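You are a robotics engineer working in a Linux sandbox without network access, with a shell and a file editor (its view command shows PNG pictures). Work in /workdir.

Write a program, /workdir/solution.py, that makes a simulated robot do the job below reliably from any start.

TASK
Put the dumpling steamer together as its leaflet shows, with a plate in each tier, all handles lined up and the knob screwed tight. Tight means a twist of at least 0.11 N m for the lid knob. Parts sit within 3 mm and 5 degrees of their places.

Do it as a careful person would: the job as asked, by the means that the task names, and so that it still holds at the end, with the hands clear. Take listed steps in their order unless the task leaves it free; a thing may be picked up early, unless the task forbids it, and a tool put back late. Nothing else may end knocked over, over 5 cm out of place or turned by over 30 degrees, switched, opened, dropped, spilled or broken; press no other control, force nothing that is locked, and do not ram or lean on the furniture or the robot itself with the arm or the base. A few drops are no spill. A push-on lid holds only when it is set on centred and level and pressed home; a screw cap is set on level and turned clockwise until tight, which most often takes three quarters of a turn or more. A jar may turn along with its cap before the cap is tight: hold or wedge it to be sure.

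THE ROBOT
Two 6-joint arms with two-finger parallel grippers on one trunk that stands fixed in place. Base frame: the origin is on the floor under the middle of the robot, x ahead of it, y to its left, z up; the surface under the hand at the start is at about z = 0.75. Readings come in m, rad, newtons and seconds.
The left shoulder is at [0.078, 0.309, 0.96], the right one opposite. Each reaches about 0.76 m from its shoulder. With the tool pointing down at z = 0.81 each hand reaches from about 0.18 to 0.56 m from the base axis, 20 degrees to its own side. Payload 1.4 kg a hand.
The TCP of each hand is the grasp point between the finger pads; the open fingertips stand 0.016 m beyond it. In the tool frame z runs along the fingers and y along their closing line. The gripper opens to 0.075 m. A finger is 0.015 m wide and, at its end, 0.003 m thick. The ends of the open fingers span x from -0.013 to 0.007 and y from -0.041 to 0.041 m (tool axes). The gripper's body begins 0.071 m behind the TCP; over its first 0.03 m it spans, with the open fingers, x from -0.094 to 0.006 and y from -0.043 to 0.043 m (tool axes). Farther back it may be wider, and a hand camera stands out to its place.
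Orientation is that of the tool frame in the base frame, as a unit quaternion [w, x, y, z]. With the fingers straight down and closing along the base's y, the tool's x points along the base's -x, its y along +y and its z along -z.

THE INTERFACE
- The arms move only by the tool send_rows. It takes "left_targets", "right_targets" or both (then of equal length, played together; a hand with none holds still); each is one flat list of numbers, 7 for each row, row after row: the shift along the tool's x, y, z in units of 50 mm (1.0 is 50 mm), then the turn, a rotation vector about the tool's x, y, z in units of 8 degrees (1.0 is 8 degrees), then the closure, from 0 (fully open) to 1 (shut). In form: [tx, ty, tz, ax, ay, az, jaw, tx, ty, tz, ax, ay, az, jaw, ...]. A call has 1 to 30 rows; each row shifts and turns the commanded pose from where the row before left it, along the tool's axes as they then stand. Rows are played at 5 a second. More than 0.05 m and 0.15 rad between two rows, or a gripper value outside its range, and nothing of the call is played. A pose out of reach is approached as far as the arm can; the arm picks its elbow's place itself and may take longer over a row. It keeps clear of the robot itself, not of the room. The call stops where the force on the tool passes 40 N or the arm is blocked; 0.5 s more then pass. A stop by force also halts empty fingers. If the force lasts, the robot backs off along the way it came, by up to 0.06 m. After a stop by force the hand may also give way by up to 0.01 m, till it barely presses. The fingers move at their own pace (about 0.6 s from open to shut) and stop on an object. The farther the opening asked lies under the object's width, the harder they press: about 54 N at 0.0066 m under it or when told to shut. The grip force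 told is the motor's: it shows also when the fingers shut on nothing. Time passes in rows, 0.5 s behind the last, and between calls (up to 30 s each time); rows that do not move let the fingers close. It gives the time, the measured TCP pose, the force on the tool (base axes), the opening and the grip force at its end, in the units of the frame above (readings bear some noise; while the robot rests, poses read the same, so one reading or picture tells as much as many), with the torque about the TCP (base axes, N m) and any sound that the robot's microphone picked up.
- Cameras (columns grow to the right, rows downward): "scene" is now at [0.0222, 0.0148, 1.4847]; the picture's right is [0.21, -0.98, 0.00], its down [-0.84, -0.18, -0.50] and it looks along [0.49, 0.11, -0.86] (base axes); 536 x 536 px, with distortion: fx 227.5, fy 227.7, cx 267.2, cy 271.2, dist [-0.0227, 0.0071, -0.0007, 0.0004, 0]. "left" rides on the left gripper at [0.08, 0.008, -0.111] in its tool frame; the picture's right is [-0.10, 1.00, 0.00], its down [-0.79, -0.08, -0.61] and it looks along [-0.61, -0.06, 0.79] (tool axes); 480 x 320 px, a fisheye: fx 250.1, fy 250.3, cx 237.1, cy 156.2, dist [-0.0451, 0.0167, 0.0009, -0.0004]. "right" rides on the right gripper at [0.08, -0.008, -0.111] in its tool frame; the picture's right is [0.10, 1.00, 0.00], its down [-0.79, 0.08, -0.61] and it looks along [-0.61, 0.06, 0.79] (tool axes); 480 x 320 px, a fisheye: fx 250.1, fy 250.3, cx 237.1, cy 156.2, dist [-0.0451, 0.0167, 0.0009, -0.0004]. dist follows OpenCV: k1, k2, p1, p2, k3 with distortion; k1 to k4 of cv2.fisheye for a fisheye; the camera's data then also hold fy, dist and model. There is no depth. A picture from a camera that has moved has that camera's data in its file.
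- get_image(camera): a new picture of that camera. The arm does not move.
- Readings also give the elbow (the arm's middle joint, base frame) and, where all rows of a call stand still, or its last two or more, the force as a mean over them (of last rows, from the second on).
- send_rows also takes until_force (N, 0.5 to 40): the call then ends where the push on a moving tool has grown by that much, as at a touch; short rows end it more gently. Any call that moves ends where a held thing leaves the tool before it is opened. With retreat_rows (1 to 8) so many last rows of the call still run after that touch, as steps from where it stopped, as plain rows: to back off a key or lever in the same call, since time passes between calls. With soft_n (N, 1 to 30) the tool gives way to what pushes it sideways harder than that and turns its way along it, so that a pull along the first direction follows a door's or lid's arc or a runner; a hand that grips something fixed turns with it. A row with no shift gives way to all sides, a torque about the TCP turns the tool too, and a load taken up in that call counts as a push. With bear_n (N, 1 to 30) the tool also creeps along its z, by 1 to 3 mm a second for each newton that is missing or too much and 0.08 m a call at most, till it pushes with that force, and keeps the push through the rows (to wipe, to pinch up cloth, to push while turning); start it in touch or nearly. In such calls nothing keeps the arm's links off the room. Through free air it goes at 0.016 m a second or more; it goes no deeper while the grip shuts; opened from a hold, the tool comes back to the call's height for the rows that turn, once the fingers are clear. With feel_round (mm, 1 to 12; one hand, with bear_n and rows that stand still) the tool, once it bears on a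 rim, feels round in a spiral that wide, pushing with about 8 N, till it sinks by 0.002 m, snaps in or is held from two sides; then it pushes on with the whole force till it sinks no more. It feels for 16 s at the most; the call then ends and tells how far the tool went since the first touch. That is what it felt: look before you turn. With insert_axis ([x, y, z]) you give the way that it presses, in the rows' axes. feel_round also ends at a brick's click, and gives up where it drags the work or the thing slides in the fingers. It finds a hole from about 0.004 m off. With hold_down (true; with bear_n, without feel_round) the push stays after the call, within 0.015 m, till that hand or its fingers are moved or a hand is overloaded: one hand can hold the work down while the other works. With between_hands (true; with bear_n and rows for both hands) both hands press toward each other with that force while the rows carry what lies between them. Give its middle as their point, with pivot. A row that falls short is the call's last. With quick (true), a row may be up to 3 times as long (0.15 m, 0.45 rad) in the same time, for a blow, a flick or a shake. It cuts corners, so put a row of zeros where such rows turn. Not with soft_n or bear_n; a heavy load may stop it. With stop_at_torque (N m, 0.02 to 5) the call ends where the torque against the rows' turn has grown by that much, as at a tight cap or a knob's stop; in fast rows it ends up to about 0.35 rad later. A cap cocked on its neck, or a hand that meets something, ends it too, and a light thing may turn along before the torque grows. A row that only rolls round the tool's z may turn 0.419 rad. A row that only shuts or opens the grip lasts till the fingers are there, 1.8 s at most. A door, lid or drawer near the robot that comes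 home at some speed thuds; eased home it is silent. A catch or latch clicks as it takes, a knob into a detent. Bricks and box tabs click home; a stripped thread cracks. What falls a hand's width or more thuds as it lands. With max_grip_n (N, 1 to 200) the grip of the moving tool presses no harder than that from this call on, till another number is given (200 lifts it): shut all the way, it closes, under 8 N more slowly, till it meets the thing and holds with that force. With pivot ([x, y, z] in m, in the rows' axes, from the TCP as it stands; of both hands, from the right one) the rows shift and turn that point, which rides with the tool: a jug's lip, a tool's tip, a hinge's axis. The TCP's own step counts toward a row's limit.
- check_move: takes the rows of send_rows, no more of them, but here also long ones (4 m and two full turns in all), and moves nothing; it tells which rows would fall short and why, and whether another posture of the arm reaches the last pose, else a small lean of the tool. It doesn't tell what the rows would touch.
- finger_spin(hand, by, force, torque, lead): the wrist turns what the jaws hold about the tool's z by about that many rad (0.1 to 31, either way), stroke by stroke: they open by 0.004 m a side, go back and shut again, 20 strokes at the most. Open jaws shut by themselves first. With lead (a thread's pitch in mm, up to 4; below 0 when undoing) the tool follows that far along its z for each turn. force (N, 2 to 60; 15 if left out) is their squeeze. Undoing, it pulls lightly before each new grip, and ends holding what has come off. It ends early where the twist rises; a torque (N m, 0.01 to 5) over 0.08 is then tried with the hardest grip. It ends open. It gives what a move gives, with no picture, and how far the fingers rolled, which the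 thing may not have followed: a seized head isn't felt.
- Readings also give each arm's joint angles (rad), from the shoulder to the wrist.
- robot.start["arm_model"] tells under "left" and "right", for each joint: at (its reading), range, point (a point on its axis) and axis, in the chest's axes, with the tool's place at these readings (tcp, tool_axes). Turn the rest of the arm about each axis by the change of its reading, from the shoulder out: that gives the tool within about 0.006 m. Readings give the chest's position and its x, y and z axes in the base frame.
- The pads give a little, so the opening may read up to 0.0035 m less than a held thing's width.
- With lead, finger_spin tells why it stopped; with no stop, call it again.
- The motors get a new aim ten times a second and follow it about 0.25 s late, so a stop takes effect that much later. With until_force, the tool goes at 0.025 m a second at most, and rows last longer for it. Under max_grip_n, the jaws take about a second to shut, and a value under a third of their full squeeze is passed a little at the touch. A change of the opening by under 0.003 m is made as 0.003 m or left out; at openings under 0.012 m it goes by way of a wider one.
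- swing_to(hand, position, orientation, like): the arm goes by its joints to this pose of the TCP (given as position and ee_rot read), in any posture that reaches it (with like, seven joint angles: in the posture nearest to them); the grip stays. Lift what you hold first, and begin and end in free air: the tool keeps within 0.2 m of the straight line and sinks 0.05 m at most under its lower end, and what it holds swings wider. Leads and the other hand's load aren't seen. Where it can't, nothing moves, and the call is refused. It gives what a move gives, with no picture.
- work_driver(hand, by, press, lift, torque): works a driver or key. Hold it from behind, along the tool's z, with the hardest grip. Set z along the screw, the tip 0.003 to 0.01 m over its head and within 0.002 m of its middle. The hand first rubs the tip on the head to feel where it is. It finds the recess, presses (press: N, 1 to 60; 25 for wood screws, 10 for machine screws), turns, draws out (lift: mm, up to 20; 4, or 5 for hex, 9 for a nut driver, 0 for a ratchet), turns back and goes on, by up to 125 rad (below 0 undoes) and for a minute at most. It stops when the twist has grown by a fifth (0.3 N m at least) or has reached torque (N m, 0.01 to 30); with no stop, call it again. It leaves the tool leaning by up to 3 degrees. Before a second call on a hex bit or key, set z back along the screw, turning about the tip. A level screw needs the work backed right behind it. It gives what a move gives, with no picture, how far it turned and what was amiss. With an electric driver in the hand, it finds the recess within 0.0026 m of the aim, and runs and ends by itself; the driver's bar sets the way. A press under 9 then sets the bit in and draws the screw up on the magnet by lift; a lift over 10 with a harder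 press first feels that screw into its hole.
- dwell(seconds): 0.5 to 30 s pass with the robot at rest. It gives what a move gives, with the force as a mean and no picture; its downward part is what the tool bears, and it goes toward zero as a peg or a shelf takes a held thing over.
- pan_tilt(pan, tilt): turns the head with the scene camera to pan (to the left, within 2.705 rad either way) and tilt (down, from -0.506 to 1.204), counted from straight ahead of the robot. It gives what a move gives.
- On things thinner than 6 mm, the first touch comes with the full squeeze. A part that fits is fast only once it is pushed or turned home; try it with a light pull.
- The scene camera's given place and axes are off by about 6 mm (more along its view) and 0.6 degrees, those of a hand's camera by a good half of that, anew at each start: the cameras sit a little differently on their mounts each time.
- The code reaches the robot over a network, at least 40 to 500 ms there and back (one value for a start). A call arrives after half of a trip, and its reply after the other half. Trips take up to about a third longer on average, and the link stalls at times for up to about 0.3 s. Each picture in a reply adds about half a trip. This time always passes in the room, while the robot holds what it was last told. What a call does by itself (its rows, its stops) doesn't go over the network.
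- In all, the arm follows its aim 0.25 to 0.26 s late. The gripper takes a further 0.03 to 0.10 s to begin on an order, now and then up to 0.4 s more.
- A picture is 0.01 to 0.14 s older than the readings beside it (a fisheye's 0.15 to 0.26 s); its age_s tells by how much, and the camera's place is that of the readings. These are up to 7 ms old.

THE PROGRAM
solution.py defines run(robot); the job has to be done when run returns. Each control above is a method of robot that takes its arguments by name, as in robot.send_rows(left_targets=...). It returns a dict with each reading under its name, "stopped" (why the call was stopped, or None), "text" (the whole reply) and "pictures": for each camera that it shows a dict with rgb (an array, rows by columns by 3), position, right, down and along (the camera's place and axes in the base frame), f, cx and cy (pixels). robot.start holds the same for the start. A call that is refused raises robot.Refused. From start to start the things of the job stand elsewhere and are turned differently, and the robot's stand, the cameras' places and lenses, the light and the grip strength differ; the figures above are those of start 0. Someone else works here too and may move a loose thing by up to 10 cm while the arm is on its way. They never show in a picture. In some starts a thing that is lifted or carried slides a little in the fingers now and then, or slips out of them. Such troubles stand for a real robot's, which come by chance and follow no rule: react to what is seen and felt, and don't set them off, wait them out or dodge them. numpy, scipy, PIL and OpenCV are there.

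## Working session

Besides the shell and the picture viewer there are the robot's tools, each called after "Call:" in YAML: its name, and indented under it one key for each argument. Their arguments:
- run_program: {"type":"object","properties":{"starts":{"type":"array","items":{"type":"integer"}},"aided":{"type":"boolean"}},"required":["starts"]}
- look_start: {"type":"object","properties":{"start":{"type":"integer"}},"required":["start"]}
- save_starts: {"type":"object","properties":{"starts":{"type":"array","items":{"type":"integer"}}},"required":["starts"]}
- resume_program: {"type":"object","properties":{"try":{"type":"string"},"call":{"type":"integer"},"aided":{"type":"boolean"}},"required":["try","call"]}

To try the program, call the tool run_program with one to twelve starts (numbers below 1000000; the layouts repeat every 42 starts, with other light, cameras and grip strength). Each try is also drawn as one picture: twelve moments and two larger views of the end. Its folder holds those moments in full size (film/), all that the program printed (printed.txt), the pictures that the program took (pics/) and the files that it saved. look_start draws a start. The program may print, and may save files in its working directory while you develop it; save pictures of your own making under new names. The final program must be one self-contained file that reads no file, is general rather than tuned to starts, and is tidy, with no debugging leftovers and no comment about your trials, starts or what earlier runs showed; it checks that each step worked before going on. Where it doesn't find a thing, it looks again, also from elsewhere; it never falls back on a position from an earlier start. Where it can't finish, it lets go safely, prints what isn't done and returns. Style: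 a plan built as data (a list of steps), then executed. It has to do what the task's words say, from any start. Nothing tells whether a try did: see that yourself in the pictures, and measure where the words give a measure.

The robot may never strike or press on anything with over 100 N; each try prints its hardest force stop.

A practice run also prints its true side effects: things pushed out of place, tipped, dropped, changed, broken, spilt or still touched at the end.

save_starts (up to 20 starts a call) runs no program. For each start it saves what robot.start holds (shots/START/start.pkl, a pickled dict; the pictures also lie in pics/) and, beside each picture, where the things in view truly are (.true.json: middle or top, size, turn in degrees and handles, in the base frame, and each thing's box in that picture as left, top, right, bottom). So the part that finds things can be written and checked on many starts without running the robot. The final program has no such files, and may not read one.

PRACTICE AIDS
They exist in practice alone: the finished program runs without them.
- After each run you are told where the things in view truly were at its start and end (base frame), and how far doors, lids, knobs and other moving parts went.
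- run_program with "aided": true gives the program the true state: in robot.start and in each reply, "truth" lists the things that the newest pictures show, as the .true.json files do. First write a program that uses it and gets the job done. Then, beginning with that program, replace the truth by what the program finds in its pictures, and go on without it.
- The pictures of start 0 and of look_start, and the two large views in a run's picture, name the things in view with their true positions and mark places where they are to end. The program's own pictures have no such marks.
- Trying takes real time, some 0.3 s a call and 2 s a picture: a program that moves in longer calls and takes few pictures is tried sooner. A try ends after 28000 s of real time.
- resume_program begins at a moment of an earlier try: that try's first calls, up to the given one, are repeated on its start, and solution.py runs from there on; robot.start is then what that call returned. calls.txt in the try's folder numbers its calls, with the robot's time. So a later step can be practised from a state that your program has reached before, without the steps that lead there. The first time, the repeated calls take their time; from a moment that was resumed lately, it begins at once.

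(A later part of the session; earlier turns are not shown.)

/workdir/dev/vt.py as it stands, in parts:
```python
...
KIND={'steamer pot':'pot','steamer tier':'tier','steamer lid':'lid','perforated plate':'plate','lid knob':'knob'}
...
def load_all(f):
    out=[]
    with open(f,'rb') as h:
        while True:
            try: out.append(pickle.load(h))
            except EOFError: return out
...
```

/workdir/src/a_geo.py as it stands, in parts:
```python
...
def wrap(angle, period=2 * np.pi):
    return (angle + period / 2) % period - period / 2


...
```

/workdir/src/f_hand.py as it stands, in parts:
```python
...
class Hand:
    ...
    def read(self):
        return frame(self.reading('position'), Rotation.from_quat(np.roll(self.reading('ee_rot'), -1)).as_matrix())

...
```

View /tmp/c.png

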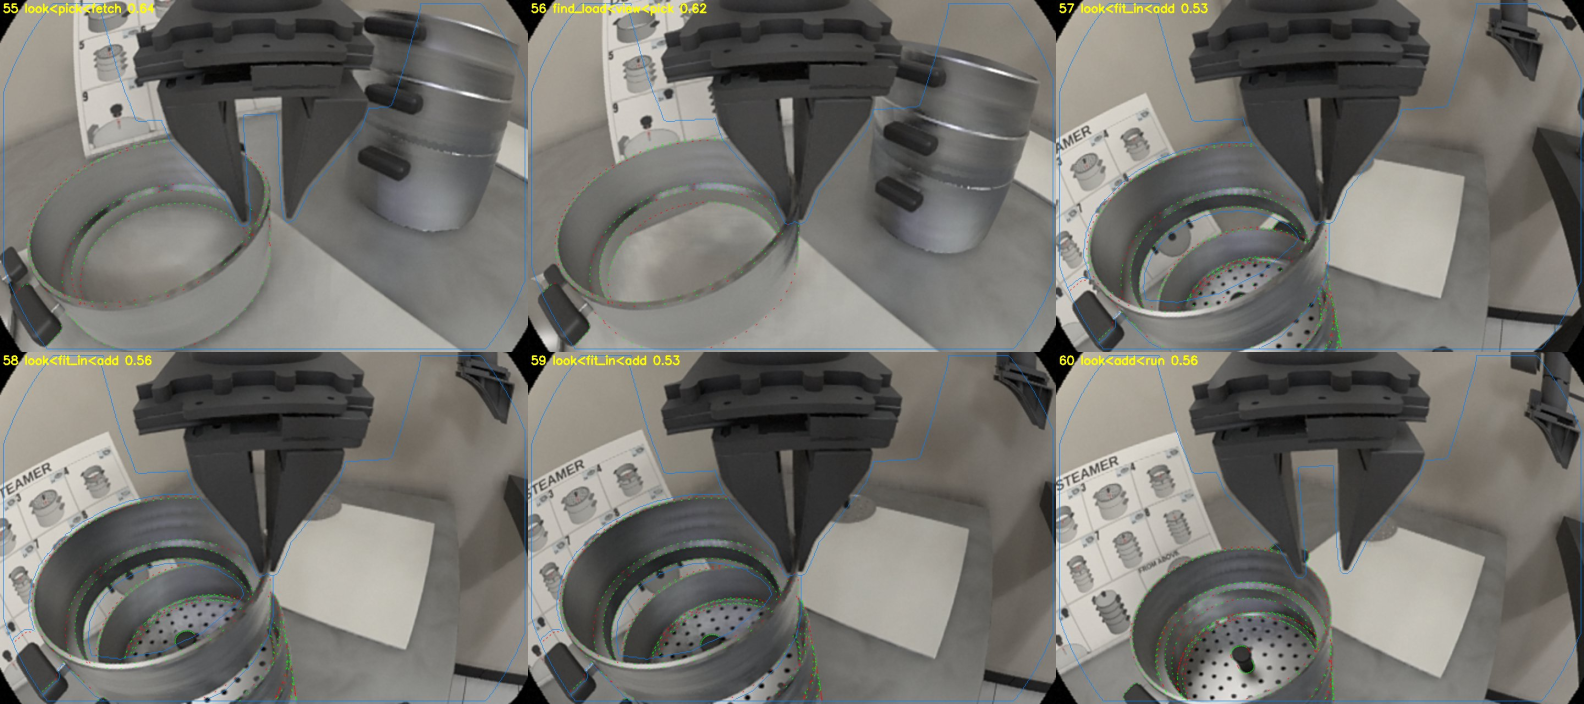

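```bash
cd /workdir; for r in 008 009 010 011; do echo "=== $r"; cut -c1-330 runs/${r}_start0/printed.txt | tail -42; done
```

```text
=== 008
    knob ([0.409, 0.154, 0.896], 146.0, 0) lid ([0.409, 0.154, 0.874], -179.0, 0) pot -92.0 T [0.07, 0.0, 0.08] F [-0.5, -1.1, -0.3] [0.4163, 0.1568, 0.91] 0.0307 16.3 ['taken']
   turn knob ([0.409, 0.154, 0.897], 103.0, 1) lid ([0.41, 0.154, 0.875], 150.0, 1) pot -92.0 T [-0.04, 0.24, 0.12] F [9.3, -5.7, 2.7] [0.4136, 0.1539, 0.9107] 0.0307 16.4 []
grip left 0.0447 0.1 None []
fix left t 534.0 cmd [0.4163 0.1568 0.91  ] err mm [-0.4 -0.2  0.9] rot [-0.  -0.2  0. ] F [-3.8, 1.0, -1.3] w 0.0447 stop None []
grip left 0.0307 16.1 None []
   turn knob ([0.41, 0.154, 0.897], 59.0, 0) lid ([0.41, 0.154, 0.874], 107.0, 0) pot -92.0 T [-0.18, 0.1, 0.12] F [3.5, -1.1, 2.5] [0.4134, 0.1526, 0.9107] 0.0307 15.7 []
grip left 0.0447 0.1 None []
fix left t 542.0 cmd [0.4163 0.1568 0.91  ] err mm [-0.2 -0.8  0.5] rot [-0.3 -0.2  0.2] F [5.3, -2.7, 1.5] w 0.0447 stop None []
grip left 0.0307 16.2 None []
   turn knob ([0.41, 0.153, 0.897], 16.0, 1) lid ([0.41, 0.153, 0.875], 64.0, 1) pot -92.0 T [-0.01, 0.12, 0.13] F [8.3, -4.1, 1.7] [0.4133, 0.1528, 0.9106] 0.0307 16.1 []
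grip left 0.0447 0.1 None []
fix left t 550.1 cmd [0.4163 0.1568 0.91  ] err mm [0.2 0.3 0.8] rot [ 0.1 -0.   0.1] F [-8.9, 3.1, -2.2] w 0.0447 stop None []
grip left 0.0309 15.6 None []
   turn knob ([0.41, 0.153, 0.897], -28.0, 1) lid ([0.411, 0.153, 0.875], 20.0, 1) pot -93.0 T [-0.16, 0.32, 0.2] F [10.2, -4.7, 3.9] [0.4135, 0.1528, 0.9109] 0.0309 16.4 []
grip left 0.045 0.2 None []
fix left t 558.5 cmd [0.4163 0.1568 0.91  ] err mm [ 0.2 -1.   0. ] rot [-0.2 -0.2  0.1] F [-3.4, 1.1, -0.6] w 0.045 stop None []
grip left 0.0307 16.4 None []
   turn knob ([0.41, 0.153, 0.897], -71.0, 1) lid ([0.411, 0.153, 0.875], -23.0, 1) pot -93.0 T [-0.06, -0.05, 0.15] F [-8.9, 3.8, 0.2] [0.414, 0.1535, 0.91] 0.0307 16.5 []
grip left 0.0447 0.1 None []
fix left t 566.6 cmd [0.4163 0.1568 0.91  ] err mm [0.2 0.  0.7] rot [ 0.3 -0.1  0.1] F [0.3, -0.6, 0.8] w 0.0447 stop None []
grip left 0.0309 16.0 None []
   turn knob ([0.411, 0.154, 0.897], -116.0, 1) lid ([0.411, 0.154, 0.875], -67.0, 1) pot -93.0 T [-0.15, 0.32, -0.01] F [10.4, -2.5, 3.4] [0.4135, 0.1537, 0.9099] 0.0309 15.8 []
grip left 0.045 0.1 None []
fix left t 576.8 cmd [0.4163 0.1568 0.91  ] err mm [-0.2 -0.5 -0.2] rot [0.3 0.2 0.1] F [-2.9, 0.5, -1.4] w 0.045 stop None []
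grip left 0.0307 15.9 None []
   turn knob ([0.411, 0.154, 0.897], -159.0, 0) lid ([0.411, 0.154, 0.874], -110.0, 0) pot -93.0 T [-0.22, 0.31, 0.2] F [11.5, -4.0, 4.0] [0.4136, 0.1535, 0.9102] 0.0307 16.1 []
grip left 0.0447 0.1 None []
fix left t 584.8 cmd [0.4163 0.1568 0.91  ] err mm [-1.1 -1.1  0.2] rot [-0.2  0.2 -0. ] F [-3.1, 0.8, -1.0] w 0.0447 stop None []
grip left 0.0309 16.2 None []
=== 009
(0, 0) above d [0. 0.] z 0.853 tilt 1 pot [0.407, 0.154] -91.0 0 F [-8.4, 2.9, -1.0] zr 0.8699
   down d [ 1. -1.] z 0.837 tilt 1 pot [0.407, 0.154] -91.0 0 F [-0.5, 0.5, 0.8] zr 0.8539
   push d [ 1. -1.] z 0.836 tilt 0 pot [0.407, 0.154] -92.0 0 F [-4.3, 1.4, -0.1] zr 0.8524
   push d [-2. -1.] z 0.838 tilt 1 pot [0.407, 0.154] -92.0 0 F [3.1, -0.3, 0.4] zr 0.8538
   push d [-2. -1.] z 0.837 tilt 1 pot [0.407, 0.154] -92.0 0 F [-2.9, 0.8, 0.2] zr 0.8531
   push d [-1.  1.] z 0.837 tilt 1 pot [0.407, 0.154] -92.0 0 F [-2.1, -0.9, -0.5] zr 0.8527
   push d [-1. -2.] z 0.837 tilt 1 pot [0.407, 0.153] -92.0 0 F [-2.1, 2.1, -0.2] zr 0.8531
   push d [-1. -2.] z 0.837 tilt 1 pot [0.407, 0.153] -92.0 0 F [0.7, -0.6, -1.0] zr 0.8531
(2, 0) above d [2. 0.] z 0.852 tilt 1 pot [0.406, 0.153] -92.0 0 F [-1.1, -0.5, -2.1] zr 0.8693
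   down d [2. 0.] z 0.84 tilt 1 pot [0.406, 0.153] -92.0 0 F [0.3, -1.2, -0.1] zr 0.8568
   wiggle d [1. 0.] z 0.836 tilt 0 pot [0.407, 0.152] -92.0 0 F [0.0, 0.7, 0.2] zr 0.8523
(3, 0) above d [ 2. -1.] z 0.853 tilt 1 pot [0.407, 0.152] -92.0 0 F [-1.5, -0.3, -1.5] zr 0.87
   down d [ 6. -2.] z 0.846 tilt 0 pot [0.407, 0.152] -92.0 0 F [0.0, 1.7, 2.1] zr 0.8623
   wiggle d [ 9. -4.] z 0.845 tilt 2 pot [0.408, 0.151] -92.0 0 F [-2.3, 0.2, 4.6] zr 0.8607
(4, 0) above d [5. 1.] z 0.853 tilt 1 pot [0.408, 0.151] -92.0 0 F [-0.4, 1.4, -0.1] zr 0.8698
   down d [6. 0.] z 0.846 tilt 0 pot [0.408, 0.151] -92.0 0 F [5.4, 0.3, 6.8] zr 0.8618
   wiggle d [8. 0.] z 0.845 tilt 1 pot [0.408, 0.151] -92.0 0 F [0.8, 2.0, 7.7] zr 0.8613
(-3, 0) above d [-3.  0.] z 0.856 tilt 2 pot [0.407, 0.151] -92.0 0 F [-10.1, 1.6, -3.1] zr 0.8722
   down d [-1.  0.] z 0.842 tilt 2 pot [0.407, 0.151] -92.0 0 F [-0.1, -0.3, 0.9] zr 0.8586
   wiggle d [ 0. -1.] z 0.837 tilt 1 pot [0.407, 0.15] -92.0 0 F [-0.3, 0.5, -0.4] zr 0.8536
(0, 3) above d [0. 3.] z 0.852 tilt 2 pot [0.406, 0.15] -92.0 0 F [2.7, 0.3, -0.8] zr 0.8696
   down d [1. 1.] z 0.839 tilt 2 pot [0.406, 0.15] -92.0 0 F [0.2, 0.3, -0.2] zr 0.8555
(0, -3) above d [ 0. -3.] z 0.853 tilt 3 pot [0.406, 0.151] -92.0 0 F [4.5, -0.8, -2.6] zr 0.8707
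   down d [ 1. -2.] z 0.846 tilt 2 pot [0.406, 0.15] -92.0 0 F [-1.8, -0.4, 0.8] zr 0.8625
   wiggle d [ 2. -1.] z 0.837 tilt 1 pot [0.407, 0.148] -92.0 0 F [-3.5, 0.8, 1.2] zr 0.853
(0, 5) above d [0. 6.] z 0.852 tilt 3 pot [0.407, 0.148] -92.0 0 F [1.5, -0.3, -2.2] zr 0.8694
   down d [1. 5.] z 0.847 tilt 2 pot [0.407, 0.148] -92.0 0 F [3.2, 0.0, 4.4] zr 0.8637
   wiggle d [2. 3.] z 0.846 tilt 1 pot [0.408, 0.148] -92.0 0 F [-3.8, 1.2, 7.4] zr 0.8624
=== 010
(0, 4) above d [ 0.  4. 37.] tilt 0 lid [0.407, 0.154, 0.874] -92.0 0 Fz 1.5 zr 0.9214 None
   down d [ 1.  4. 34.] tilt 1 lid [0.407, 0.154, 0.874] -92.0 0 Fz 2.9 zr 0.9177 None
   feel d [ 1.  5. 34.] tilt 2 lid [0.407, 0.154, 0.874] -92.0 0 Fz 10.0 zr 0.9169 None
['the left tool went since the first touch: [0.0007, 0.0012, -0.0003]']
(0, -3) above d [ 0. -3. 39.] tilt 1 lid [0.407, 0.153, 0.874] -92.0 0 Fz -2.5 zr 0.9221 None
   down d [ 0. -1. 33.] tilt 0 lid [0.407, 0.153, 0.874] -92.0 0 Fz -1.4 zr 0.916 None
   feel d [ 0.  0. 26.] tilt 0 lid [0.407, 0.154, 0.874] -93.0 0 Fz 7.8 zr 0.9083 None
['the left tool went since the first touch: [-0.0001, 0.0022, -0.0011]']
(3, 0) above d [ 0.  0. 26.] tilt 1 lid [0.427, 0.156, 0.929] -92.0 1 Fz 0.9 zr 0.9641 None
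   down d [-1.  0. 27.] tilt 1 lid [0.429, 0.156, 0.919] -93.0 1 Fz 2.2 zr 0.9546 None
(0, 2) above d [-1.  0. 26.] tilt 2 lid [0.424, 0.162, 0.945] -93.0 2 Fz 1.6 zr 0.9799 None
   down d [-1.  0. 26.] tilt 3 lid [0.426, 0.162, 0.934] -93.0 2 Fz 2.6 zr 0.9695 None
(-2, 0) above d [-2.  0. 27.] tilt 3 lid [0.425, 0.163, 0.947] -92.0 3 Fz 3.7 zr 0.9828 None
   down d [-2.  1. 27.] tilt 3 lid [0.424, 0.163, 0.939] -92.0 3 Fz -6.4 zr 0.9741 None
(0, -2) above d [-2.  1. 26.] tilt 4 lid [0.422, 0.162, 0.96] -92.0 4 Fz 2.4 zr 0.9948 None
   down d [-2.  1. 26.] tilt 4 lid [0.422, 0.162, 0.95] -92.0 4 Fz -4.7 zr 0.9841 None
(2, 0) above d [-3.  0. 26.] tilt 6 lid [0.422, 0.162, 0.972] -93.0 6 Fz 3.2 zr 1.0063 None
   down d [-2.  1. 26.] tilt 6 lid [0.422, 0.162, 0.961] -93.0 6 Fz 3.3 zr 0.9958 None
(0, 1) above d [-4.  1. 26.] tilt 7 lid [0.423, 0.164, 0.979] -93.0 7 Fz 4.6 zr 1.014 None
   down d [-3.  1. 26.] tilt 7 lid [0.421, 0.163, 0.971] -93.0 7 Fz 2.1 zr 1.0058 None
(-1, 0) above d [-4.  1. 26.] tilt 9 lid [0.419, 0.164, 0.991] -93.0 9 Fz 4.5 zr 1.0256 None
   down d [-3.  1. 26.] tilt 8 lid [0.419, 0.163, 0.982] -93.0 8 Fz -4.4 zr 1.0162 None
=== 011
 rel 311.0 lid [0.411, 0.153, 0.874] -110.0 0 tier -102.0 Tz -0.06 w 0.0309 16.5 None ['taken']
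[0.4157 0.1566 0.9112] [0.411, 0.153, 0.896] [-19.5843   0.      -0.    ]
fork rel 311.0 lid [0.411, 0.153, 0.874] -110.0 0 tier -102.0 Tz -0.02 w 0.045 0.1 None ['taken']
fork rel 311.0 lid [0.411, 0.153, 0.874] -110.0 0 tier -102.0 Tz 0.01 w 0.045 0.1 None ['taken']
F3 T0.12 grip rel 311.0 lid [0.411, 0.153, 0.874] -110.0 0 tier -102.0 Tz -0.02 w 0.0309 5.7 None []
   turn -24 rel 311.0 lid [0.412, 0.156, 0.874] -112.0 0 tier -103.0 Tz -0.03 w 0.0302 0.5 stopped in row 10 (left hand): the torque grew by the amount asked; the commanded pose is now the measured one ['stopped in row 10 (left hand): the torque grew by the amount']
F3 T0.12 grip rel 311.0 lid [0.41, 0.155, 0.874] -112.0 0 tier -103.0 Tz 0.05 w 0.0312 4.7 None []
   turn -26 rel 311.0 lid [0.413, 0.156, 0.874] -114.0 0 tier -103.0 Tz -0.03 w 0.0309 4.4 stopped in row 10 (left hand): the torque grew by the amount asked; the commanded pose is now the measured one ['stopped in row 10 (left hand): the torque grew by the amount']
F5 T0.12 grip rel 311.0 lid [0.411, 0.154, 0.874] -114.0 0 tier -103.0 Tz -0.01 w 0.0309 5.4 None []
   turn -28 rel 311.0 lid [0.415, 0.156, 0.874] -134.0 0 tier -105.0 Tz -0.01 w 0.0309 5.3 stopped in row 11 (left hand): the torque grew by the amount asked; the commanded pose is now the measured one ['stopped in row 11 (left hand): the torque grew by the amount']
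F8 T0.12 grip rel 311.0 lid [0.413, 0.154, 0.874] -134.0 0 tier -105.0 Tz 0.02 w 0.0309 11.2 None []
   turn -30 rel 311.0 lid [0.415, 0.155, 0.875] -164.0 1 tier -106.0 Tz 0.02 w 0.0309 10.2 stopped in row 11 (left hand): the torque grew by the amount asked; the commanded pose is now the measured one ['stopped in row 11 (left hand): the torque grew by the amount']
F8 T0.12 grip rel 311.0 lid [0.414, 0.153, 0.874] -164.0 0 tier -106.0 Tz -0.04 w 0.0309 9.6 None []
   turn -32 rel 311.0 lid [0.416, 0.154, 0.874] 165.0 0 tier -109.0 Tz -0.02 w 0.0307 9.6 stopped in row 12 (left hand): the torque grew by the amount asked; the commanded pose is now the measured one ['stopped in row 12 (left hand): the torque grew by the amount']
F12 T0.12 grip rel 311.0 lid [0.416, 0.152, 0.874] 165.0 0 tier -109.0 Tz -0.04 w 0.0307 14.2 None []
   turn -35 rel 310.0 lid [0.417, 0.152, 0.874] 132.0 0 tier -111.0 Tz 0.08 w 0.0307 14.3 stopped in row 12 (left hand): the torque grew by the amount asked; the commanded pose is now the measured one ['stopped in row 12 (left hand): the torque grew by the amount']
F20 T0.12 grip rel 310.0 lid [0.417, 0.152, 0.874] 132.0 0 tier -111.0 Tz 0.01 w 0.0307 16.5 None []
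   turn -37 rel 309.0 lid [0.418, 0.152, 0.876] 96.0 1 tier -113.0 Tz 0.02 w 0.0307 16.5 stopped in row 12 (left hand): the torque grew by the amount asked; the commanded pose is now the measured one ['stopped in row 12 (left hand): the torque grew by the amount']
F20 T0.2 grip rel 309.0 lid [0.417, 0.151, 0.874] 96.0 0 tier -113.0 Tz -0.06 w 0.0307 16.0 None []
   turn -38 rel 309.0 lid [0.418, 0.151, 0.876] 58.0 1 tier -115.0 Tz 0.13 w 0.0307 15.7 None []
F20 T0.3 grip rel 310.0 lid [0.418, 0.15, 0.874] 58.0 0 tier -115.0 Tz 0.04 w 0.0307 16.3 None []
   turn -39 rel 309.0 lid [0.418, 0.149, 0.876] 20.0 1 tier -116.0 Tz 0.04 w 0.0307 16.3 None []
F30 T0.4 grip rel 309.0 lid [0.418, 0.149, 0.874] 20.0 0 tier -116.0 Tz -0.02 w 0.0307 27.3 None []
   turn -39 rel 309.0 lid [0.419, 0.148, 0.876] -18.0 1 tier -119.0 Tz 0.14 w 0.0307 27.2 None []
F60 T0.6 grip rel 308.0 lid [0.42, 0.151, 0.874] -17.0 0 tier -119.0 Tz 0.0 w 0.0309 53.7 None []
   turn -39 rel 307.0 lid [0.42, 0.146, 0.876] -55.0 1 tier -122.0 Tz 0.07 w 0.0309 54.1 None []
F60 T1.0 grip rel 307.0 lid [0.421, 0.148, 0.874] -55.0 0 tier -122.0 Tz -0.04 w 0.0309 54.2 None []
   turn -39 rel 307.0 lid [0.42, 0.145, 0.876] -93.0 2 tier -124.0 Tz 0.14 w 0.0309 54.0 None []
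 rel 307.0 lid [0.421, 0.145, 0.874] -93.0 0 tier -124.0 Tz 0.06 w 0.045 0.1 None ['taken']
```

```bash
cd /workdir; cat dev/e6.py dev/e7.py dev/e8.py | cut -c1-220
```

```text
def run(robot):
    b=Bot2(robot); b.jaw['left']=1
    import io,contextlib
    def q(f,*a,**k):
        with contextlib.redirect_stdout(io.StringIO()): return f(*a,**k)
    def st(tag):
        p=b.near('steamer lid',[.4,.15]); t=b.near('knob',[.4,.15]); d=(np.array(t['centre'])-p['centre'])*1e3
        if tag: print(tag,'d',d.round(),'tilt',t['tilt'],'lid',p['centre'],p['yaw'],p['tilt'],'Fz',b.last['left_contact_force'][2],'zr',b.last['left_position'][2],b.last['stopped'])
        return d/1e3
    def mv(d,**k):
        b.cmd['left']=b.pose('left'); q(b.move,'left',b.pose('left')[0]+d,**k)
    def servo(off):
        mv([0,0,.038-st('')[2]])
        for k in range(8):
            e=np.r_[np.array(off)*1e-3,.038]-st('')
            if np.abs(e[:2]).max()<.0005: break
            mv(e)
    try:
        q(b.img,'right')
        for off in [(0,4),(0,-3),(3,0),(0,2),(-2,0),(0,-2),(2,0),(0,1),(-1,0)]:
            servo(off); st(f'{off} above')
            mv([0,0,-.010],step=.002); d=st('   down')
            if d[2]>.031:
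                b.cmd['left']=b.pose('left'); p,R=b.pose('left'); rows=[]
                b.take(robot.send_rows(left_targets=[0,0,0,0,0,0,1]*3,bear_n=3,feel_round=5)); d=st('   feel'); print(extra(b.last)[:2])
            if d[2]<.031: q(b.img,'left');q(b.img,'right')
    finally:
        b.save()
def run(robot):
    b=Bot2(robot); b.jaw['left']=1
    import io,contextlib
    def q(f,*a,**k):
        with contextlib.redirect_stdout(io.StringIO()): return f(*a,**k)
    def kn(tag=''): 
        t=b.near('knob',[0,0]); l=b.near('steamer lid',[0,0]); ti=b.near('tier',[.4,.15]); L=b.last
        print(tag,'rel',(t['yaw']-l['yaw'])%360,'lid',l['centre'],l['yaw'],l['tilt'],'tier',ti['yaw'],'Tz',L['left_ft_torque'][2],'w',L['left_gripper_width'],L['left_grip_force'],L['stopped'],[e[:60] for e in extra(L)][:
    def turn(deg,c,n,**kw):
        p,R=b.pose('left'); b.cmd['left']=(p,R); rows=[]
        for i in range(1,n+1):
            Q=Rz(deg*i/n); rows+=b.rows('left',c+Q@(p-c),Q@R)
        b.take(robot.send_rows(left_targets=[float(x) for r in rows for x in r],**kw))
    try:
        q(b.img,'right'); t,l=kn()
        p,R=b.pose('left'); c=p+[-.0055,-.0015,0]; print(p,t['centre'],Rot.from_matrix(R@DOWN).as_euler('zyx',degrees=True))
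        q(b.grip,'left',.4)
        u=Rz(l['yaw'])@[1,0,0]; C=np.array(l['centre'])*[1,1,0]
        if u[1]>0: u=-u
        Rr=tool(np.degrees(np.arctan2(-u[1],-u[0])),40)
        q(b.go,'right',C+u*.12+[0,0,.905],Rr,jaw=.25,tol=.002); q(b.img,'right')
        q(b.go,'right',C+u*.097+[0,0,.878],Rr,tol=.002); q(b.img,'right'); kn('fork')
        q(b.grip,'right',.47); q(b.img,'right'); kn('fork')
        for F,T in ((3,.12),(3,.12),(5,.12),(8,.12),(8,.12),(12,.12),(20,.12),(20,.2),(20,.3),(30,.4),(60,.6),(60,1.)):
            q(b.grip,'left',1,max_grip_n=F); kn(f'F{F} T{T} grip')
            turn(-40,c,12,stop_at_torque=T); kn('   turn %.0f'%np.degrees(Rot.from_matrix(b.pose('left')[1]@R.T).as_rotvec()[2]))
            q(b.grip,'left',.4)
            q(b.go,'left',p,R,tol=.002)
        q(b.img,'right'); kn()
    finally:
        b.save()
def run(robot):
    b=Bot2(robot); b.log.append(('start',robot.start))
    import io,contextlib
    try:
      with contextlib.redirect_stdout(io.StringIO()):
        b.go('left',[.17,.55,1.02],tool(60,10)); b.go('right',[.24,-.33,1.0],tool(0,0))
        b.take(robot.pan_tilt(pan=.33,tilt=.95)); b.img('scene')
    finally:
        b.save()
```

```bash
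cd /workdir; head -c 9000 runs/008_start0/printed.txt | cut -c1-250; echo; cat dev/e4.py dev/e4b.py | cut -c1-200; ls runs/00[3-8]_start0
```

```text
    knob ([0.409, 0.154, 0.896], 146.0, 0) lid ([0.409, 0.154, 0.874], -179.0, 0) pot -92.0 T [0.07, 0.0, 0.08] F [-0.5, -1.1, -0.3] [0.4163, 0.1568, 0.91] 0.0307 16.3 ['taken']
   turn knob ([0.409, 0.154, 0.897], 103.0, 1) lid ([0.41, 0.154, 0.875], 150.0, 1) pot -92.0 T [-0.04, 0.24, 0.12] F [9.3, -5.7, 2.7] [0.4136, 0.1539, 0.9107] 0.0307 16.4 []
grip left 0.0447 0.1 None []
fix left t 534.0 cmd [0.4163 0.1568 0.91  ] err mm [-0.4 -0.2  0.9] rot [-0.  -0.2  0. ] F [-3.8, 1.0, -1.3] w 0.0447 stop None []
grip left 0.0307 16.1 None []
   turn knob ([0.41, 0.154, 0.897], 59.0, 0) lid ([0.41, 0.154, 0.874], 107.0, 0) pot -92.0 T [-0.18, 0.1, 0.12] F [3.5, -1.1, 2.5] [0.4134, 0.1526, 0.9107] 0.0307 15.7 []
grip left 0.0447 0.1 None []
fix left t 542.0 cmd [0.4163 0.1568 0.91  ] err mm [-0.2 -0.8  0.5] rot [-0.3 -0.2  0.2] F [5.3, -2.7, 1.5] w 0.0447 stop None []
grip left 0.0307 16.2 None []
   turn knob ([0.41, 0.153, 0.897], 16.0, 1) lid ([0.41, 0.153, 0.875], 64.0, 1) pot -92.0 T [-0.01, 0.12, 0.13] F [8.3, -4.1, 1.7] [0.4133, 0.1528, 0.9106] 0.0307 16.1 []
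grip left 0.0447 0.1 None []
fix left t 550.1 cmd [0.4163 0.1568 0.91  ] err mm [0.2 0.3 0.8] rot [ 0.1 -0.   0.1] F [-8.9, 3.1, -2.2] w 0.0447 stop None []
grip left 0.0309 15.6 None []
   turn knob ([0.41, 0.153, 0.897], -28.0, 1) lid ([0.411, 0.153, 0.875], 20.0, 1) pot -93.0 T [-0.16, 0.32, 0.2] F [10.2, -4.7, 3.9] [0.4135, 0.1528, 0.9109] 0.0309 16.4 []
grip left 0.045 0.2 None []
fix left t 558.5 cmd [0.4163 0.1568 0.91  ] err mm [ 0.2 -1.   0. ] rot [-0.2 -0.2  0.1] F [-3.4, 1.1, -0.6] w 0.045 stop None []
grip left 0.0307 16.4 None []
   turn knob ([0.41, 0.153, 0.897], -71.0, 1) lid ([0.411, 0.153, 0.875], -23.0, 1) pot -93.0 T [-0.06, -0.05, 0.15] F [-8.9, 3.8, 0.2] [0.414, 0.1535, 0.91] 0.0307 16.5 []
grip left 0.0447 0.1 None []
fix left t 566.6 cmd [0.4163 0.1568 0.91  ] err mm [0.2 0.  0.7] rot [ 0.3 -0.1  0.1] F [0.3, -0.6, 0.8] w 0.0447 stop None []
grip left 0.0309 16.0 None []
   turn knob ([0.411, 0.154, 0.897], -116.0, 1) lid ([0.411, 0.154, 0.875], -67.0, 1) pot -93.0 T [-0.15, 0.32, -0.01] F [10.4, -2.5, 3.4] [0.4135, 0.1537, 0.9099] 0.0309 15.8 []
grip left 0.045 0.1 None []
fix left t 576.8 cmd [0.4163 0.1568 0.91  ] err mm [-0.2 -0.5 -0.2] rot [0.3 0.2 0.1] F [-2.9, 0.5, -1.4] w 0.045 stop None []
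grip left 0.0307 15.9 None []
   turn knob ([0.411, 0.154, 0.897], -159.0, 0) lid ([0.411, 0.154, 0.874], -110.0, 0) pot -93.0 T [-0.22, 0.31, 0.2] F [11.5, -4.0, 4.0] [0.4136, 0.1535, 0.9102] 0.0307 16.1 []
grip left 0.0447 0.1 None []
fix left t 584.8 cmd [0.4163 0.1568 0.91  ] err mm [-1.1 -1.1  0.2] rot [-0.2  0.2 -0. ] F [-3.1, 0.8, -1.0] w 0.0447 stop None []
grip left 0.0309 16.2 None []

def run(robot):
    b=Bot2(robot)
    def kn(tag=''): 
        t=b.near('knob',[0,0]); l=b.near('steamer lid',[0,0]); p=b.near('pot',[0,0]); print('  ',tag,'knob',t and (t['centre'],t['yaw'],t['tilt']),'lid',l and (l['centre'],l['yaw'],l['tilt']),'pot',p 
    def turn(deg,c,n,**kw):
        p,R=b.pose('left'); b.cmd['left']=(p,R); rows=[]
        for i in range(1,n+1):
            Q=Rz(deg*i/n); rows+=b.rows('left',c+Q@(p-c),Q@R)
        b.take(robot.send_rows(left_targets=[float(x) for r in rows for x in r],**kw))
    try:
        b.jaw['left']=1
        b.img('right'); kn()
        p,R=b.pose('left'); c=p+[-.007,-.0005,0]
        for s in range(12):
            for j in range(3):
                turn(-15,c,3); kn('turn')
            b.grip('left',.4); kn('open')
            turn(45,c,7); b.go('left',p,R,tol=.0015,tag='fix'); kn('back')
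            b.grip('left',1,max_grip_n=20)
        b.img('right')
    finally:
        b.save()
def run(robot):
    b=Bot2(robot)
    def kn(tag=''): 
        t=b.near('knob',[0,0]); l=b.near('steamer lid',[0,0]); p=b.near('pot',[0,0]); print('  ',tag,'knob',t and (t['centre'],t['yaw'],t['tilt']),'lid',l and (l['centre'],l['yaw'],l['tilt']),'pot',p 
    def turn(deg,c,n,**kw):
        p,R=b.pose('left'); b.cmd['left']=(p,R); rows=[]
        for i in range(1,n+1):
            Q=Rz(deg*i/n); rows+=b.rows('left',c+Q@(p-c),Q@R)
        b.take(robot.send_rows(left_targets=[float(x) for r in rows for x in r],**kw))
    try:
        b.jaw['left']=1
        b.img('right'); kn()
        p,R=b.pose('left'); c=p+[-.0055,-.0015,0]
        for s in range(7):
            turn(-45,c,7); kn('turn')
            b.grip('left',.4)
            turn(45,c,7); b.go('left',p,R,tag='fix')
            b.grip('left',1,max_grip_n=20)
        b.img('right')
    finally:
        b.save()
runs/003_start0:
calls.txt
film
film.png
log.pkl
pics
printed.txt
solution.py

runs/004_start0:
calls.txt
film
film.png
log.pkl
pics
printed.txt
solution.py

runs/005_start0:
calls.txt
film
film.png
log.pkl
pics
printed.txt
solution.py

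runs/006_start0:
calls.txt
film
film.png
log.pkl
pics
printed.txt
solution.py

runs/007_start0:
calls.txt
film
film.png
log.pkl
pics
printed.txt
solution.py

runs/008_start0:
calls.txt
film
film.png
log.pkl
pics
printed.txt
solution.py
```

```bash
cd /workdir; grep -il "spin" runs/00*/printed.txt runs/00*/solution.py; grep -i -B1 -A3 "spin" runs/007_start0/printed.txt | cut -c1-400 | head -60
```

```text
runs/005_start0/solution.py
```

```bash
cd /workdir; tail -25 runs/005_start0/solution.py | cut -c1-220; cut -c1-420 runs/005_start0/printed.txt | tail -40;  cut -c1-200 runs/007_start0/printed.txt | grep -E "turn|open|back" | head -30
```

```text
        b.go('right',s+[0,0,.783],tol=.002,tag='down')
        b.grip('right',.2); b.img('right','rel'); t=kn()
        b.go('right',s+[0,0,.86],tag='up'); b.go('right',[.3,-.25,.95],tool(0,0),tag='away')
        k=np.array(t['centre'])*[1,1,0]
        b.go('left',[.38,.0,.96],tool(-40,0),jaw=.2,tag='via')
        b.go('left',k+[0,0,.83],tool(-40,0),jaw=.2,tag='pre',tol=.002); b.img('left','pre')
        b.go('left',k+[0,0,.783],tol=.002,tag='down'); b.img('left','down')
        b.grip('left',1,max_grip_n=20); b.img('left','gripped'); kn()
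        b.go('left',k+[-.02,0,.88],tag='lift');b.go('left',[.38,.03,.94],tag='lift'); b.img('left','lifted'); kn()
        pot=np.array([.407,.154,0])
        b.go('left',pot+[0,0,.935],tool(-20,0),tol=.002,tag='over'); b.img('left','over')
        b.go('right',[.36,.03,.9],tool(70,40),tag='obs')
        for k in range(3):
            t=kn()
            d=pot-t['centre']; d[2]=.912-t['centre'][2]
            b.go('left',b.pose('left')[0]+d,tol=.001,tag='fix'); b.img('left','over')
        b.img('right','side'); kn()
        for k in range(8):
            b.cmd['left']=b.pose('left'); b.move('left',b.pose('left')[0]-[0,0,.002],tag='sink'); kn()
        b.img('left','sunk');b.img('right','side')
        for k in range(5):
            r=b.take(robot.finger_spin(hand='left',by=3.14,force=15,torque=.15,lead=1.0)); kn()
            b.img('right','side'); kn()
    finally:
        b.save()
   knob ([0.399, 0.153, 0.923], -157.0, 0) lid ([0.407, 0.154, 0.874], -92.0, 0) T [-0.05, -0.07, -0.04] F [-8.1, 3.4, -3.9] [0.406, 0.1543, 0.9352] []
fix left t 189.3 cmd [0.414  0.1553 0.9242] err mm [-0.3 -3.6  3.4] rot [-0.2 -0.3 -0.3] F [8.7, -3.0, 1.7] w 0.0307 stop None []
fix left t 190.2 cmd [0.414  0.1553 0.9242] err mm [ 1.1 -0.3  0.9] rot [-0.1 -0.1  0.1] F [6.8, -1.9, 1.4] w 0.0307 stop None []
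fix left t 191.1 cmd [0.414  0.1553 0.9242] err mm [-0.5  1.1 -3. ] rot [ 0.3  0.2 -0. ] F [1.1, 0.1, 1.0] w 0.0307 stop None []
fix left t 192.2 cmd [0.414  0.1553 0.9242] err mm [ 0.5  2.2 -1.9] rot [-0.1  0.4  0.1] F [-10.9, 2.8, -3.6] w 0.0307 stop None []
   knob ([0.408, 0.155, 0.91], -157.0, 0) lid ([0.407, 0.154, 0.874], -92.0, 0) T [0.03, -0.11, 0.02] F [-10.9, 2.8, -3.6] [0.4145, 0.1575, 0.9223] ['taken']
fix left t 193.8 cmd [0.4135 0.1565 0.9243] err mm [ 0.8 -0.1 -1.7] rot [ 0.2 -0.   0.3] F [3.0, 0.1, -0.1] w 0.0307 stop None []
fix left t 195.4 cmd [0.4135 0.1565 0.9243] err mm [0.4 1.5 0.2] rot [-0.1 -0.1  0.2] F [-7.5, 1.6, -1.5] w 0.0307 stop None []
fix left t 196.8 cmd [0.4135 0.1565 0.9243] err mm [ 0.  -0.4  1.2] rot [-0.  -0.2  0.1] F [-8.6, 2.7, -2.6] w 0.0307 stop None []
fix left t 198.4 cmd [0.4135 0.1565 0.9243] err mm [ 0.1 -0.7  1.6] rot [-0.2 -0.3 -0.2] F [7.3, -2.8, 1.8] w 0.0307 stop None []
   knob ([0.406, 0.154, 0.913], -157.0, 0) lid ([0.407, 0.154, 0.874], -92.0, 0) T [-0.01, 0.04, -0.06] F [7.3, -2.8, 1.8] [0.4136, 0.1558, 0.9259] ['taken']
fix left t 200.2 cmd [0.4146 0.1558 0.9249] err mm [-1.6 -0.8 -1.6] rot [ 0.2  0.4 -0.1] F [-1.4, 1.0, -0.8] w 0.0307 stop None []
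fix left t 201.0 cmd [0.4146 0.1558 0.9249] err mm [ 0.5  0.  -0.4] rot [-0.1  0.1 -0.3] F [1.1, -1.3, -0.9] w 0.0307 stop None []
   knob ([0.407, 0.153, 0.912], -157.0, 0) lid ([0.407, 0.154, 0.874], -92.0, 0) T [0.01, -0.03, -0.02] F [1.1, -1.3, -0.9] [0.4151, 0.1558, 0.9245] ['taken']
sink left t 203.0 cmd [0.4151 0.1558 0.9225] err mm [ 0.2 -1.3  1.7] rot [ 0.1 -0.2  0.1] F [4.4, -2.6, 0.3] w 0.0307 stop None []
   knob ([0.408, 0.153, 0.911], -157.0, 0) lid ([0.407, 0.154, 0.874], -92.0, 0) T [0.01, 0.02, 0.04] F [4.4, -2.6, 0.3] [0.4153, 0.1545, 0.9242] []
sink left t 204.0 cmd [0.4153 0.1545 0.9222] err mm [0.8 0.8 1.8] rot [-0.1  0.   0.1] F [7.0, -3.7, 1.8] w 0.0307 stop None []
   knob ([0.408, 0.153, 0.911], -157.0, 0) lid ([0.407, 0.154, 0.874], -92.0, 0) T [0.06, 0.06, 0.03] F [7.0, -3.7, 1.8] [0.4161, 0.1553, 0.924] []
sink left t 205.0 cmd [0.4161 0.1553 0.922 ] err mm [-1.1  0.3 -1. ] rot [0.1 0.1 0. ] F [3.1, -2.5, 0.9] w 0.0307 stop None []
   knob ([0.407, 0.153, 0.908], -157.0, 0) lid ([0.407, 0.154, 0.874], -92.0, 0) T [-0.02, 0.05, 0.04] F [3.1, -2.5, 0.9] [0.415, 0.1556, 0.921] []
sink left t 205.8 cmd [0.415  0.1556 0.919 ] err mm [ 0.9 -0.1  0.7] rot [-0.2 -0.2 -0. ] F [10.1, -4.5, 4.3] w 0.0307 stop None []
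   knob ([0.408, 0.153, 0.907], -157.0, 0) lid ([0.407, 0.154, 0.874], -92.0, 0) T [0.09, 0.12, 0.0] F [10.1, -4.5, 4.3] [0.4159, 0.1555, 0.9197] []
sink left t 206.7 cmd [0.4159 0.1555 0.9177] err mm [-0.3  0.3  1.1] rot [0.1 0.1 0. ] F [0.9, -1.1, 1.1] w 0.0307 stop None []
   knob ([0.408, 0.153, 0.906], -157.0, 0) lid ([0.407, 0.154, 0.874], -92.0, 0) T [0.01, -0.01, -0.01] F [0.9, -1.1, 1.1] [0.4156, 0.1558, 0.9188] []
sink left t 207.6 cmd [0.4156 0.1558 0.9168] err mm [-0.8 -1.1 -1.1] rot [ 0.  -0.  -0.2] F [6.5, -2.1, 1.3] w 0.0307 stop None []
   knob ([0.408, 0.154, 0.903], -157.0, 0) lid ([0.407, 0.154, 0.874], -92.0, 0) T [0.0, 0.06, -0.06] F [6.5, -2.1, 1.3] [0.4148, 0.1547, 0.9157] []
sink left t 208.5 cmd [0.4148 0.1547 0.9137] err mm [-0.2  0.4 -0.2] rot [0. 0. 0.] F [1.4, 0.2, 0.1] w 0.0307 stop None []
   knob ([0.408, 0.154, 0.901], -157.0, 0) lid ([0.408, 0.154, 0.875], -92.0, 0) T [0.02, 0.01, 0.01] F [1.4, 0.2, 0.1] [0.4146, 0.1551, 0.9135] []
sink left t 209.6 cmd [0.4146 0.1551 0.9115] err mm [ 0.5 -0.4  1.5] rot [-0.2 -0.3 -0. ] F [10.4, -3.7, 2.9] w 0.0307 stop None []
   knob ([0.408, 0.154, 0.9], -157.0, 0) lid ([0.408, 0.154, 0.874], -92.0, 0) T [0.0, 0.14, 0.05] F [10.4, -3.7, 2.9] [0.4151, 0.1547, 0.913] []
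   knob ([0.409, 0.157, 0.9], 103.0, 0) lid ([0.409, 0.157, 0.874], -92.0, 0) T [0.02, -0.01, 0.0] F [-0.6, 0.3, 0.5] [0.4087, 0.1593, 0.8959] ['fingers rolled: 1.798', 'strokes: 5']
   knob ([0.409, 0.157, 0.9], 103.0, 0) lid ([0.409, 0.157, 0.874], -92.0, 0) T [0.02, -0.01, 0.0] F [-0.6, 0.3, 0.5] [0.4087, 0.1593, 0.8959] ['taken']
   knob ([0.409, 0.157, 0.9], 101.0, 0) lid ([0.409, 0.157, 0.874], -91.0, 0) T [-0.03, -0.02, -0.01] F [-1.3, 2.2, 0.5] [0.4016, 0.1564, 0.8957] ['fingers rolled: 0.052', 'strokes: 3', 'stopped: the arm has no room for the strokes']
   knob ([0.409, 0.157, 0.9], 101.0, 0) lid ([0.409, 0.157, 0.874], -91.0, 0) T [-0.03, -0.02, -0.01] F [-1.3, 2.2, 0.5] [0.4016, 0.1564, 0.8957] ['taken']
   knob ([0.414, 0.154, 0.9], 108.0, 0) lid ([0.414, 0.154, 0.874], -92.0, 0) T [-0.02, 0.06, 0.04] F [-1.0, 0.0, 2.7] [0.4003, 0.1542, 0.8939] ['fingers rolled: 0.052', 'strokes: 3']
   knob ([0.414, 0.154, 0.9], 108.0, 0) lid ([0.414, 0.154, 0.874], -92.0, 0) T [-0.02, 0.06, 0.04] F [-1.0, 0.0, 2.7] [0.4003, 0.1542, 0.8939] ['taken']
   knob ([0.418, 0.157, 0.9], 141.0, 0) lid ([0.418, 0.157, 0.874], -95.0, 0) T [-0.08, 0.04, 0.0] F [-1.9, -0.1, 3.8] [0.4009, 0.1508, 0.8955] ['fingers rolled: 0.0', 'strokes: 0', 'stopped: the jaws are shut, and hold nothing']
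   knob ([0.418, 0.157, 0.9], 141.0, 0) lid ([0.418, 0.157, 0.874], -95.0, 0) T [-0.08, 0.04, 0.0] F [-1.9, -0.1, 3.8] [0.4009, 0.1508, 0.8955] ['taken']
   knob ([0.418, 0.157, 0.9], 141.0, 0) lid ([0.418, 0.157, 0.874], -95.0, 0) T [-0.05, -0.05, -0.03] F [-1.3, 1.3, 3.2] [0.4009, 0.1508, 0.8954] ['fingers rolled: 0.0', 'strokes: 0', 'stopped: the jaws are shut, and hold nothing']
   knob ([0.418, 0.157, 0.9], 141.0, 0) lid ([0.418, 0.157, 0.874], -95.0, 0) T [-0.05, -0.05, -0.03] F [-1.3, 1.3, 3.2] [0.4009, 0.1508, 0.8954] ['taken']
   turn knob ([0.409, 0.153, 0.9], -9.0, 1) lid ([0.409, 0.154, 0.875], -131.0, 1) pot -91.0 T [-0.06, 0.11, 0.1] F [1.5, -1.9, 1.6] [0.4126, 0.1533, 0.9104] 0.0309 16.4 []
   turn knob ([0.409, 0.154, 0.899], -53.0, 1) lid ([0.409, 0.155, 0.875], -132.0, 1) pot -91.0 T [-0.14, 0.05, 0.07] F [4.5, -2.0, 2.1] [0.4125, 0.1532, 0.9093] 0.0307 15.7 []
   turn knob ([0.409, 0.154, 0.899], -97.0, 1) lid ([0.409, 0.154, 0.875], -135.0, 1) pot -91.0 T [-0.18, 0.08, 0.03] F [-3.2, 2.1, -0.6] [0.4125, 0.1536, 0.9091] 0.0309 16.6 []
   turn knob ([0.41, 0.154, 0.899], -141.0, 0) lid ([0.41, 0.154, 0.874], -140.0, 0) pot -91.0 T [-0.07, 0.02, 0.13] F [0.5, 0.4, 0.4] [0.4139, 0.1526, 0.91] 0.0307 16.0 []
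   turn knob ([0.409, 0.155, 0.899], 175.0, 1) lid ([0.41, 0.155, 0.875], -141.0, 1) pot -91.0 T [-0.09, 0.08, 0.02] F [4.8, -2.3, 0.9] [0.4134, 0.1527, 0.9102] 0.0307 16.5 []
   turn knob ([0.409, 0.155, 0.899], 131.0, 1) lid ([0.41, 0.155, 0.875], -143.0, 1) pot -92.0 T [-0.29, 0.18, -0.03] F [-6.1, 4.3, -0.4] [0.4131, 0.1533, 0.9122] 0.0307 16.2 []
   turn knob ([0.409, 0.155, 0.899], 87.0, 1) lid ([0.41, 0.155, 0.875], -144.0, 1) pot -92.0 T [-0.03, 0.0, 0.09] F [-9.4, 3.8, -0.3] [0.4137, 0.1544, 0.9105] 0.0307 16.4 []
   turn knob ([0.409, 0.155, 0.898], 43.0, 1) lid ([0.41, 0.155, 0.875], -145.0, 0) pot -92.0 T [-0.09, 0.21, 0.08] F [6.5, -2.1, 2.8] [0.4127, 0.1539, 0.9103] 0.0309 16.6 []
   turn knob ([0.409, 0.154, 0.899], -1.0, 1) lid ([0.41, 0.154, 0.876], -146.0, 1) pot -92.0 T [-0.17, 0.12, 0.01] F [4.2, 0.4, 0.1] [0.4126, 0.1532, 0.9106] 0.0307 15.4 []
   turn knob ([0.41, 0.154, 0.898], -45.0, 1) lid ([0.41, 0.155, 0.875], -149.0, 1) pot -92.0 T [-0.07, 0.1, 0.03] F [3.6, -1.1, 3.7] [0.4135, 0.1527, 0.909] 0.0307 16.4 []
   turn knob ([0.409, 0.154, 0.898], -89.0, 1) lid ([0.41, 0.155, 0.875], -151.0, 0) pot -92.0 T [-0.04, 0.15, 0.05] F [6.4, -2.5, 3.3] [0.4126, 0.1538, 0.911] 0.0307 16.0 []
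   turn knob ([0.409, 0.154, 0.898], -133.0, 1) lid ([0.41, 0.155, 0.875], -153.0, 1) pot -92.0 T [-0.27, 0.23, 0.11] F [-1.2, 3.8, 1.6] [0.413, 0.1535, 0.911] 0.0309 16.0 []
   turn knob ([0.41, 0.155, 0.898], -177.0, 1) lid ([0.41, 0.155, 0.875], -156.0, 1) pot -92.0 T [-0.08, 0.06, 0.06] F [2.5, -1.2, 1.2] [0.4133, 0.1543, 0.9101] 0.0307 16.0 []
   turn knob ([0.41, 0.155, 0.898], 138.0, 1) lid ([0.41, 0.155, 0.875], -158.0, 1) pot -92.0 T [-0.1, 0.21, 0.07] F [9.2, -4.0, 3.2] [0.4128, 0.1541, 0.9104] 0.0309 16.1 []
   turn knob ([0.409, 0.155, 0.898], 94.0, 1) lid ([0.409, 0.155, 0.875], -160.0, 1) pot -92.0 T [0.0, 0.19, 0.11] F [9.0, -4.5, 2.5] [0.4136, 0.1544, 0.912] 0.0307 16.2 []
   turn knob ([0.409, 0.155, 0.898], 50.0, 1) lid ([0.41, 0.155, 0.875], -161.0, 1) pot -92.0 T [-0.2, 0.25, -0.03] F [8.9, -3.1, 2.5] [0.4127, 0.1535, 0.9115] 0.0307 16.3 []
   turn knob ([0.409, 0.155, 0.898], 7.0, 1) lid ([0.409, 0.155, 0.875], -164.0, 1) pot -92.0 T [-0.02, 0.2, 0.09] F [10.3, -4.1, 2.3] [0.4132, 0.154, 0.9107] 0.0307 16.3 []
   turn knob ([0.41, 0.154, 0.897], -37.0, 1) lid ([0.41, 0.155, 0.875], -165.0, 1) pot -92.0 T [-0.12, 0.12, 0.12] F [8.8, -3.9, 2.0] [0.4133, 0.1532, 0.9115] 0.0307 16.1 []
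   turn knob ([0.409, 0.155, 0.897], -81.0, 1) lid ([0.41, 0.155, 0.875], -166.0, 1) pot -92.0 T [-0.13, 0.15, 0.1] F [4.8, -0.9, 4.0] [0.4128, 0.1532, 0.911] 0.0309 16.2 []
   turn knob ([0.41, 0.154, 0.897], -125.0, 1) lid ([0.41, 0.155, 0.875], -169.0, 1) pot -92.0 T [-0.09, 0.07, 0.04] F [3.6, -0.3, 1.8] [0.413, 0.1539, 0.9099] 0.0307 15.8 []
   turn knob ([0.409, 0.154, 0.898], -170.0, 1) lid ([0.41, 0.155, 0.876], -177.0, 1) pot -92.0 T [-0.02, -0.09, 0.1] F [-8.4, 4.3, -1.4] [0.4123, 0.1552, 0.9099] 0.0309 15.9 []
   turn knob ([0.41, 0.155, 0.897], 146.0, 1) lid ([0.41, 0.155, 0.875], -179.0, 1) pot -92.0 T [-0.05, 0.2, 0.07] F [9.7, -5.7, 3.1] [0.414, 0.1535, 0.9108] 0.0307 16.3 []
```

```bash
cd /workdir; cat > dev/end.py <<'EOF'
import sys; exec(open('/workdir/dev/vt.py').read())
for run in sys.argv[1:]:
    S=load_all(f'/workdir/runs/{run}/surveys.pkl'); print(run); last=None
    for s in S:
        ts=[t for t in s['truth'] if t['name'] in KIND]
        pot=[t for t in ts if 'pot' in t['name']]
        if not pot: continue
        pot=pot[0]; c=np.array(pot['centre'])
        on=sorted([t for t in ts if np.linalg.norm((t['centre']-c)[:2])<.02 and t is not pot],key=lambda t:t['foot_top_z'][0])
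        line=f"pot {(c[:2]*1e3).round().astype(int)} {pot['yaw']:.0f} | "+' '.join(f"{KIND[t['name']][0]}({(t['centre'][0]-c[0])*1e3:.0f},{(t['centre'][1]-c[1])*1e3:.0f}"+(f";{wrap(t['yaw']-pot['yaw'],180):.0f})" if KIND[t['name']] in('tier','lid') else ')') for t in on)
        if line!=last: print('  ',line)
        last=line
EOF
python dev/end.py 016_start0 016_start1 016_start6 016_start13 016_start15 016_start20
```

```text
016_start0
   pot [407 154] -91 | 
   pot [407 154] -91 | t(1,0;0)
   pot [407 154] -91 | t(1,1;0) p(2,1)
   pot [407 154] -91 | t(1,1;0) p(2,1) t(2,2;-1)
   pot [407 154] -91 | t(1,1;0) p(2,1) t(3,1;0) p(3,-1)
   pot [407 154] -91 | t(1,1;0) p(2,1) t(2,0;0) p(3,-2) t(3,-1;0)
   pot [407 154] -91 | t(1,1;0) p(2,1) t(2,0;0) p(3,-2) t(4,1;0) p(5,3)
016_start1
   pot [475  68] -90 | 
   pot [475  68] -90 | t(1,0;0)
   pot [475  68] -90 | t(1,0;0) p(4,0)
   pot [475  68] -90 | t(1,0;1) p(3,0) t(3,0;1)
   pot [475  68] -90 | t(1,1;1) p(3,0) t(2,2;1) p(3,4)
016_start6
   pot [519  98] -90 | 
016_start13
   pot [366 102] -92 | 
   pot [366 102] -92 | t(0,1;1)
   pot [366 102] -92 | t(1,0;0) p(2,1)
   pot [366 102] -92 | t(2,0;0) p(3,2) t(2,2;-1)
   pot [366 102] -92 | t(2,0;0) p(3,2) t(1,2;-1) p(2,3)
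   pot [366 102] -92 | t(2,0;0) p(3,2) t(1,1;0) p(2,3) t(3,1;0)
   pot [366 102] -92 | t(2,0;0) p(3,2) t(1,1;0) p(2,3) t(2,3;0) p(3,4)
016_start15
   pot [527 165] -88 | 
   pot [527 165] -88 | t(2,-1;0)
   pot [527 165] -88 | t(1,1;0) p(3,1)
   pot [527 165] -88 | t(1,1;0) p(3,1) t(2,0;0)
   pot [527 165] -88 | t(1,1;0) p(3,0) t(2,2;0) p(4,2)
   pot [527 165] -88 | t(1,1;0) p(3,0) t(1,1;0) p(3,1) t(2,2;7)
   pot [527 165] -88 | t(1,1;0) t(1,1;0) p(3,1) t(2,2;7) p(4,3)
016_start20
   pot [362 111] -96 | 
   pot [362 110] -96 | t(1,0;0)
   pot [362 110] -96 | t(2,0;0) p(4,0)
   pot [362 110] -96 | t(2,0;0) p(4,0) t(1,2;1)
   pot [362 110] -96 | t(2,0;0) p(4,0) t(2,2;1) p(3,4)
   pot [362 110] -96 | t(2,0;0) p(4,0) t(2,2;1) p(3,4) t(3,3;1)
   pot [362 111] -96 | t(2,-1;0) p(4,-1) t(2,1;1) p(3,3) t(4,2;1) p(5,4)
   pot [362 111] -96 | t(2,-1;0) p(4,-1) t(2,1;1) p(3,3) t(3,3;1) p(4,4) l(5,4;2)
   pot [362 111] -96 | t(2,-1;0) p(4,-1) t(2,1;1) p(3,3) t(3,3;1) p(4,5) l(4,4;2)
   pot [362 111] -96 | t(2,-1;0) p(4,-1) t(2,1;1) p(3,3) t(3,3;1) p(5,4) l(5,3;4)
```

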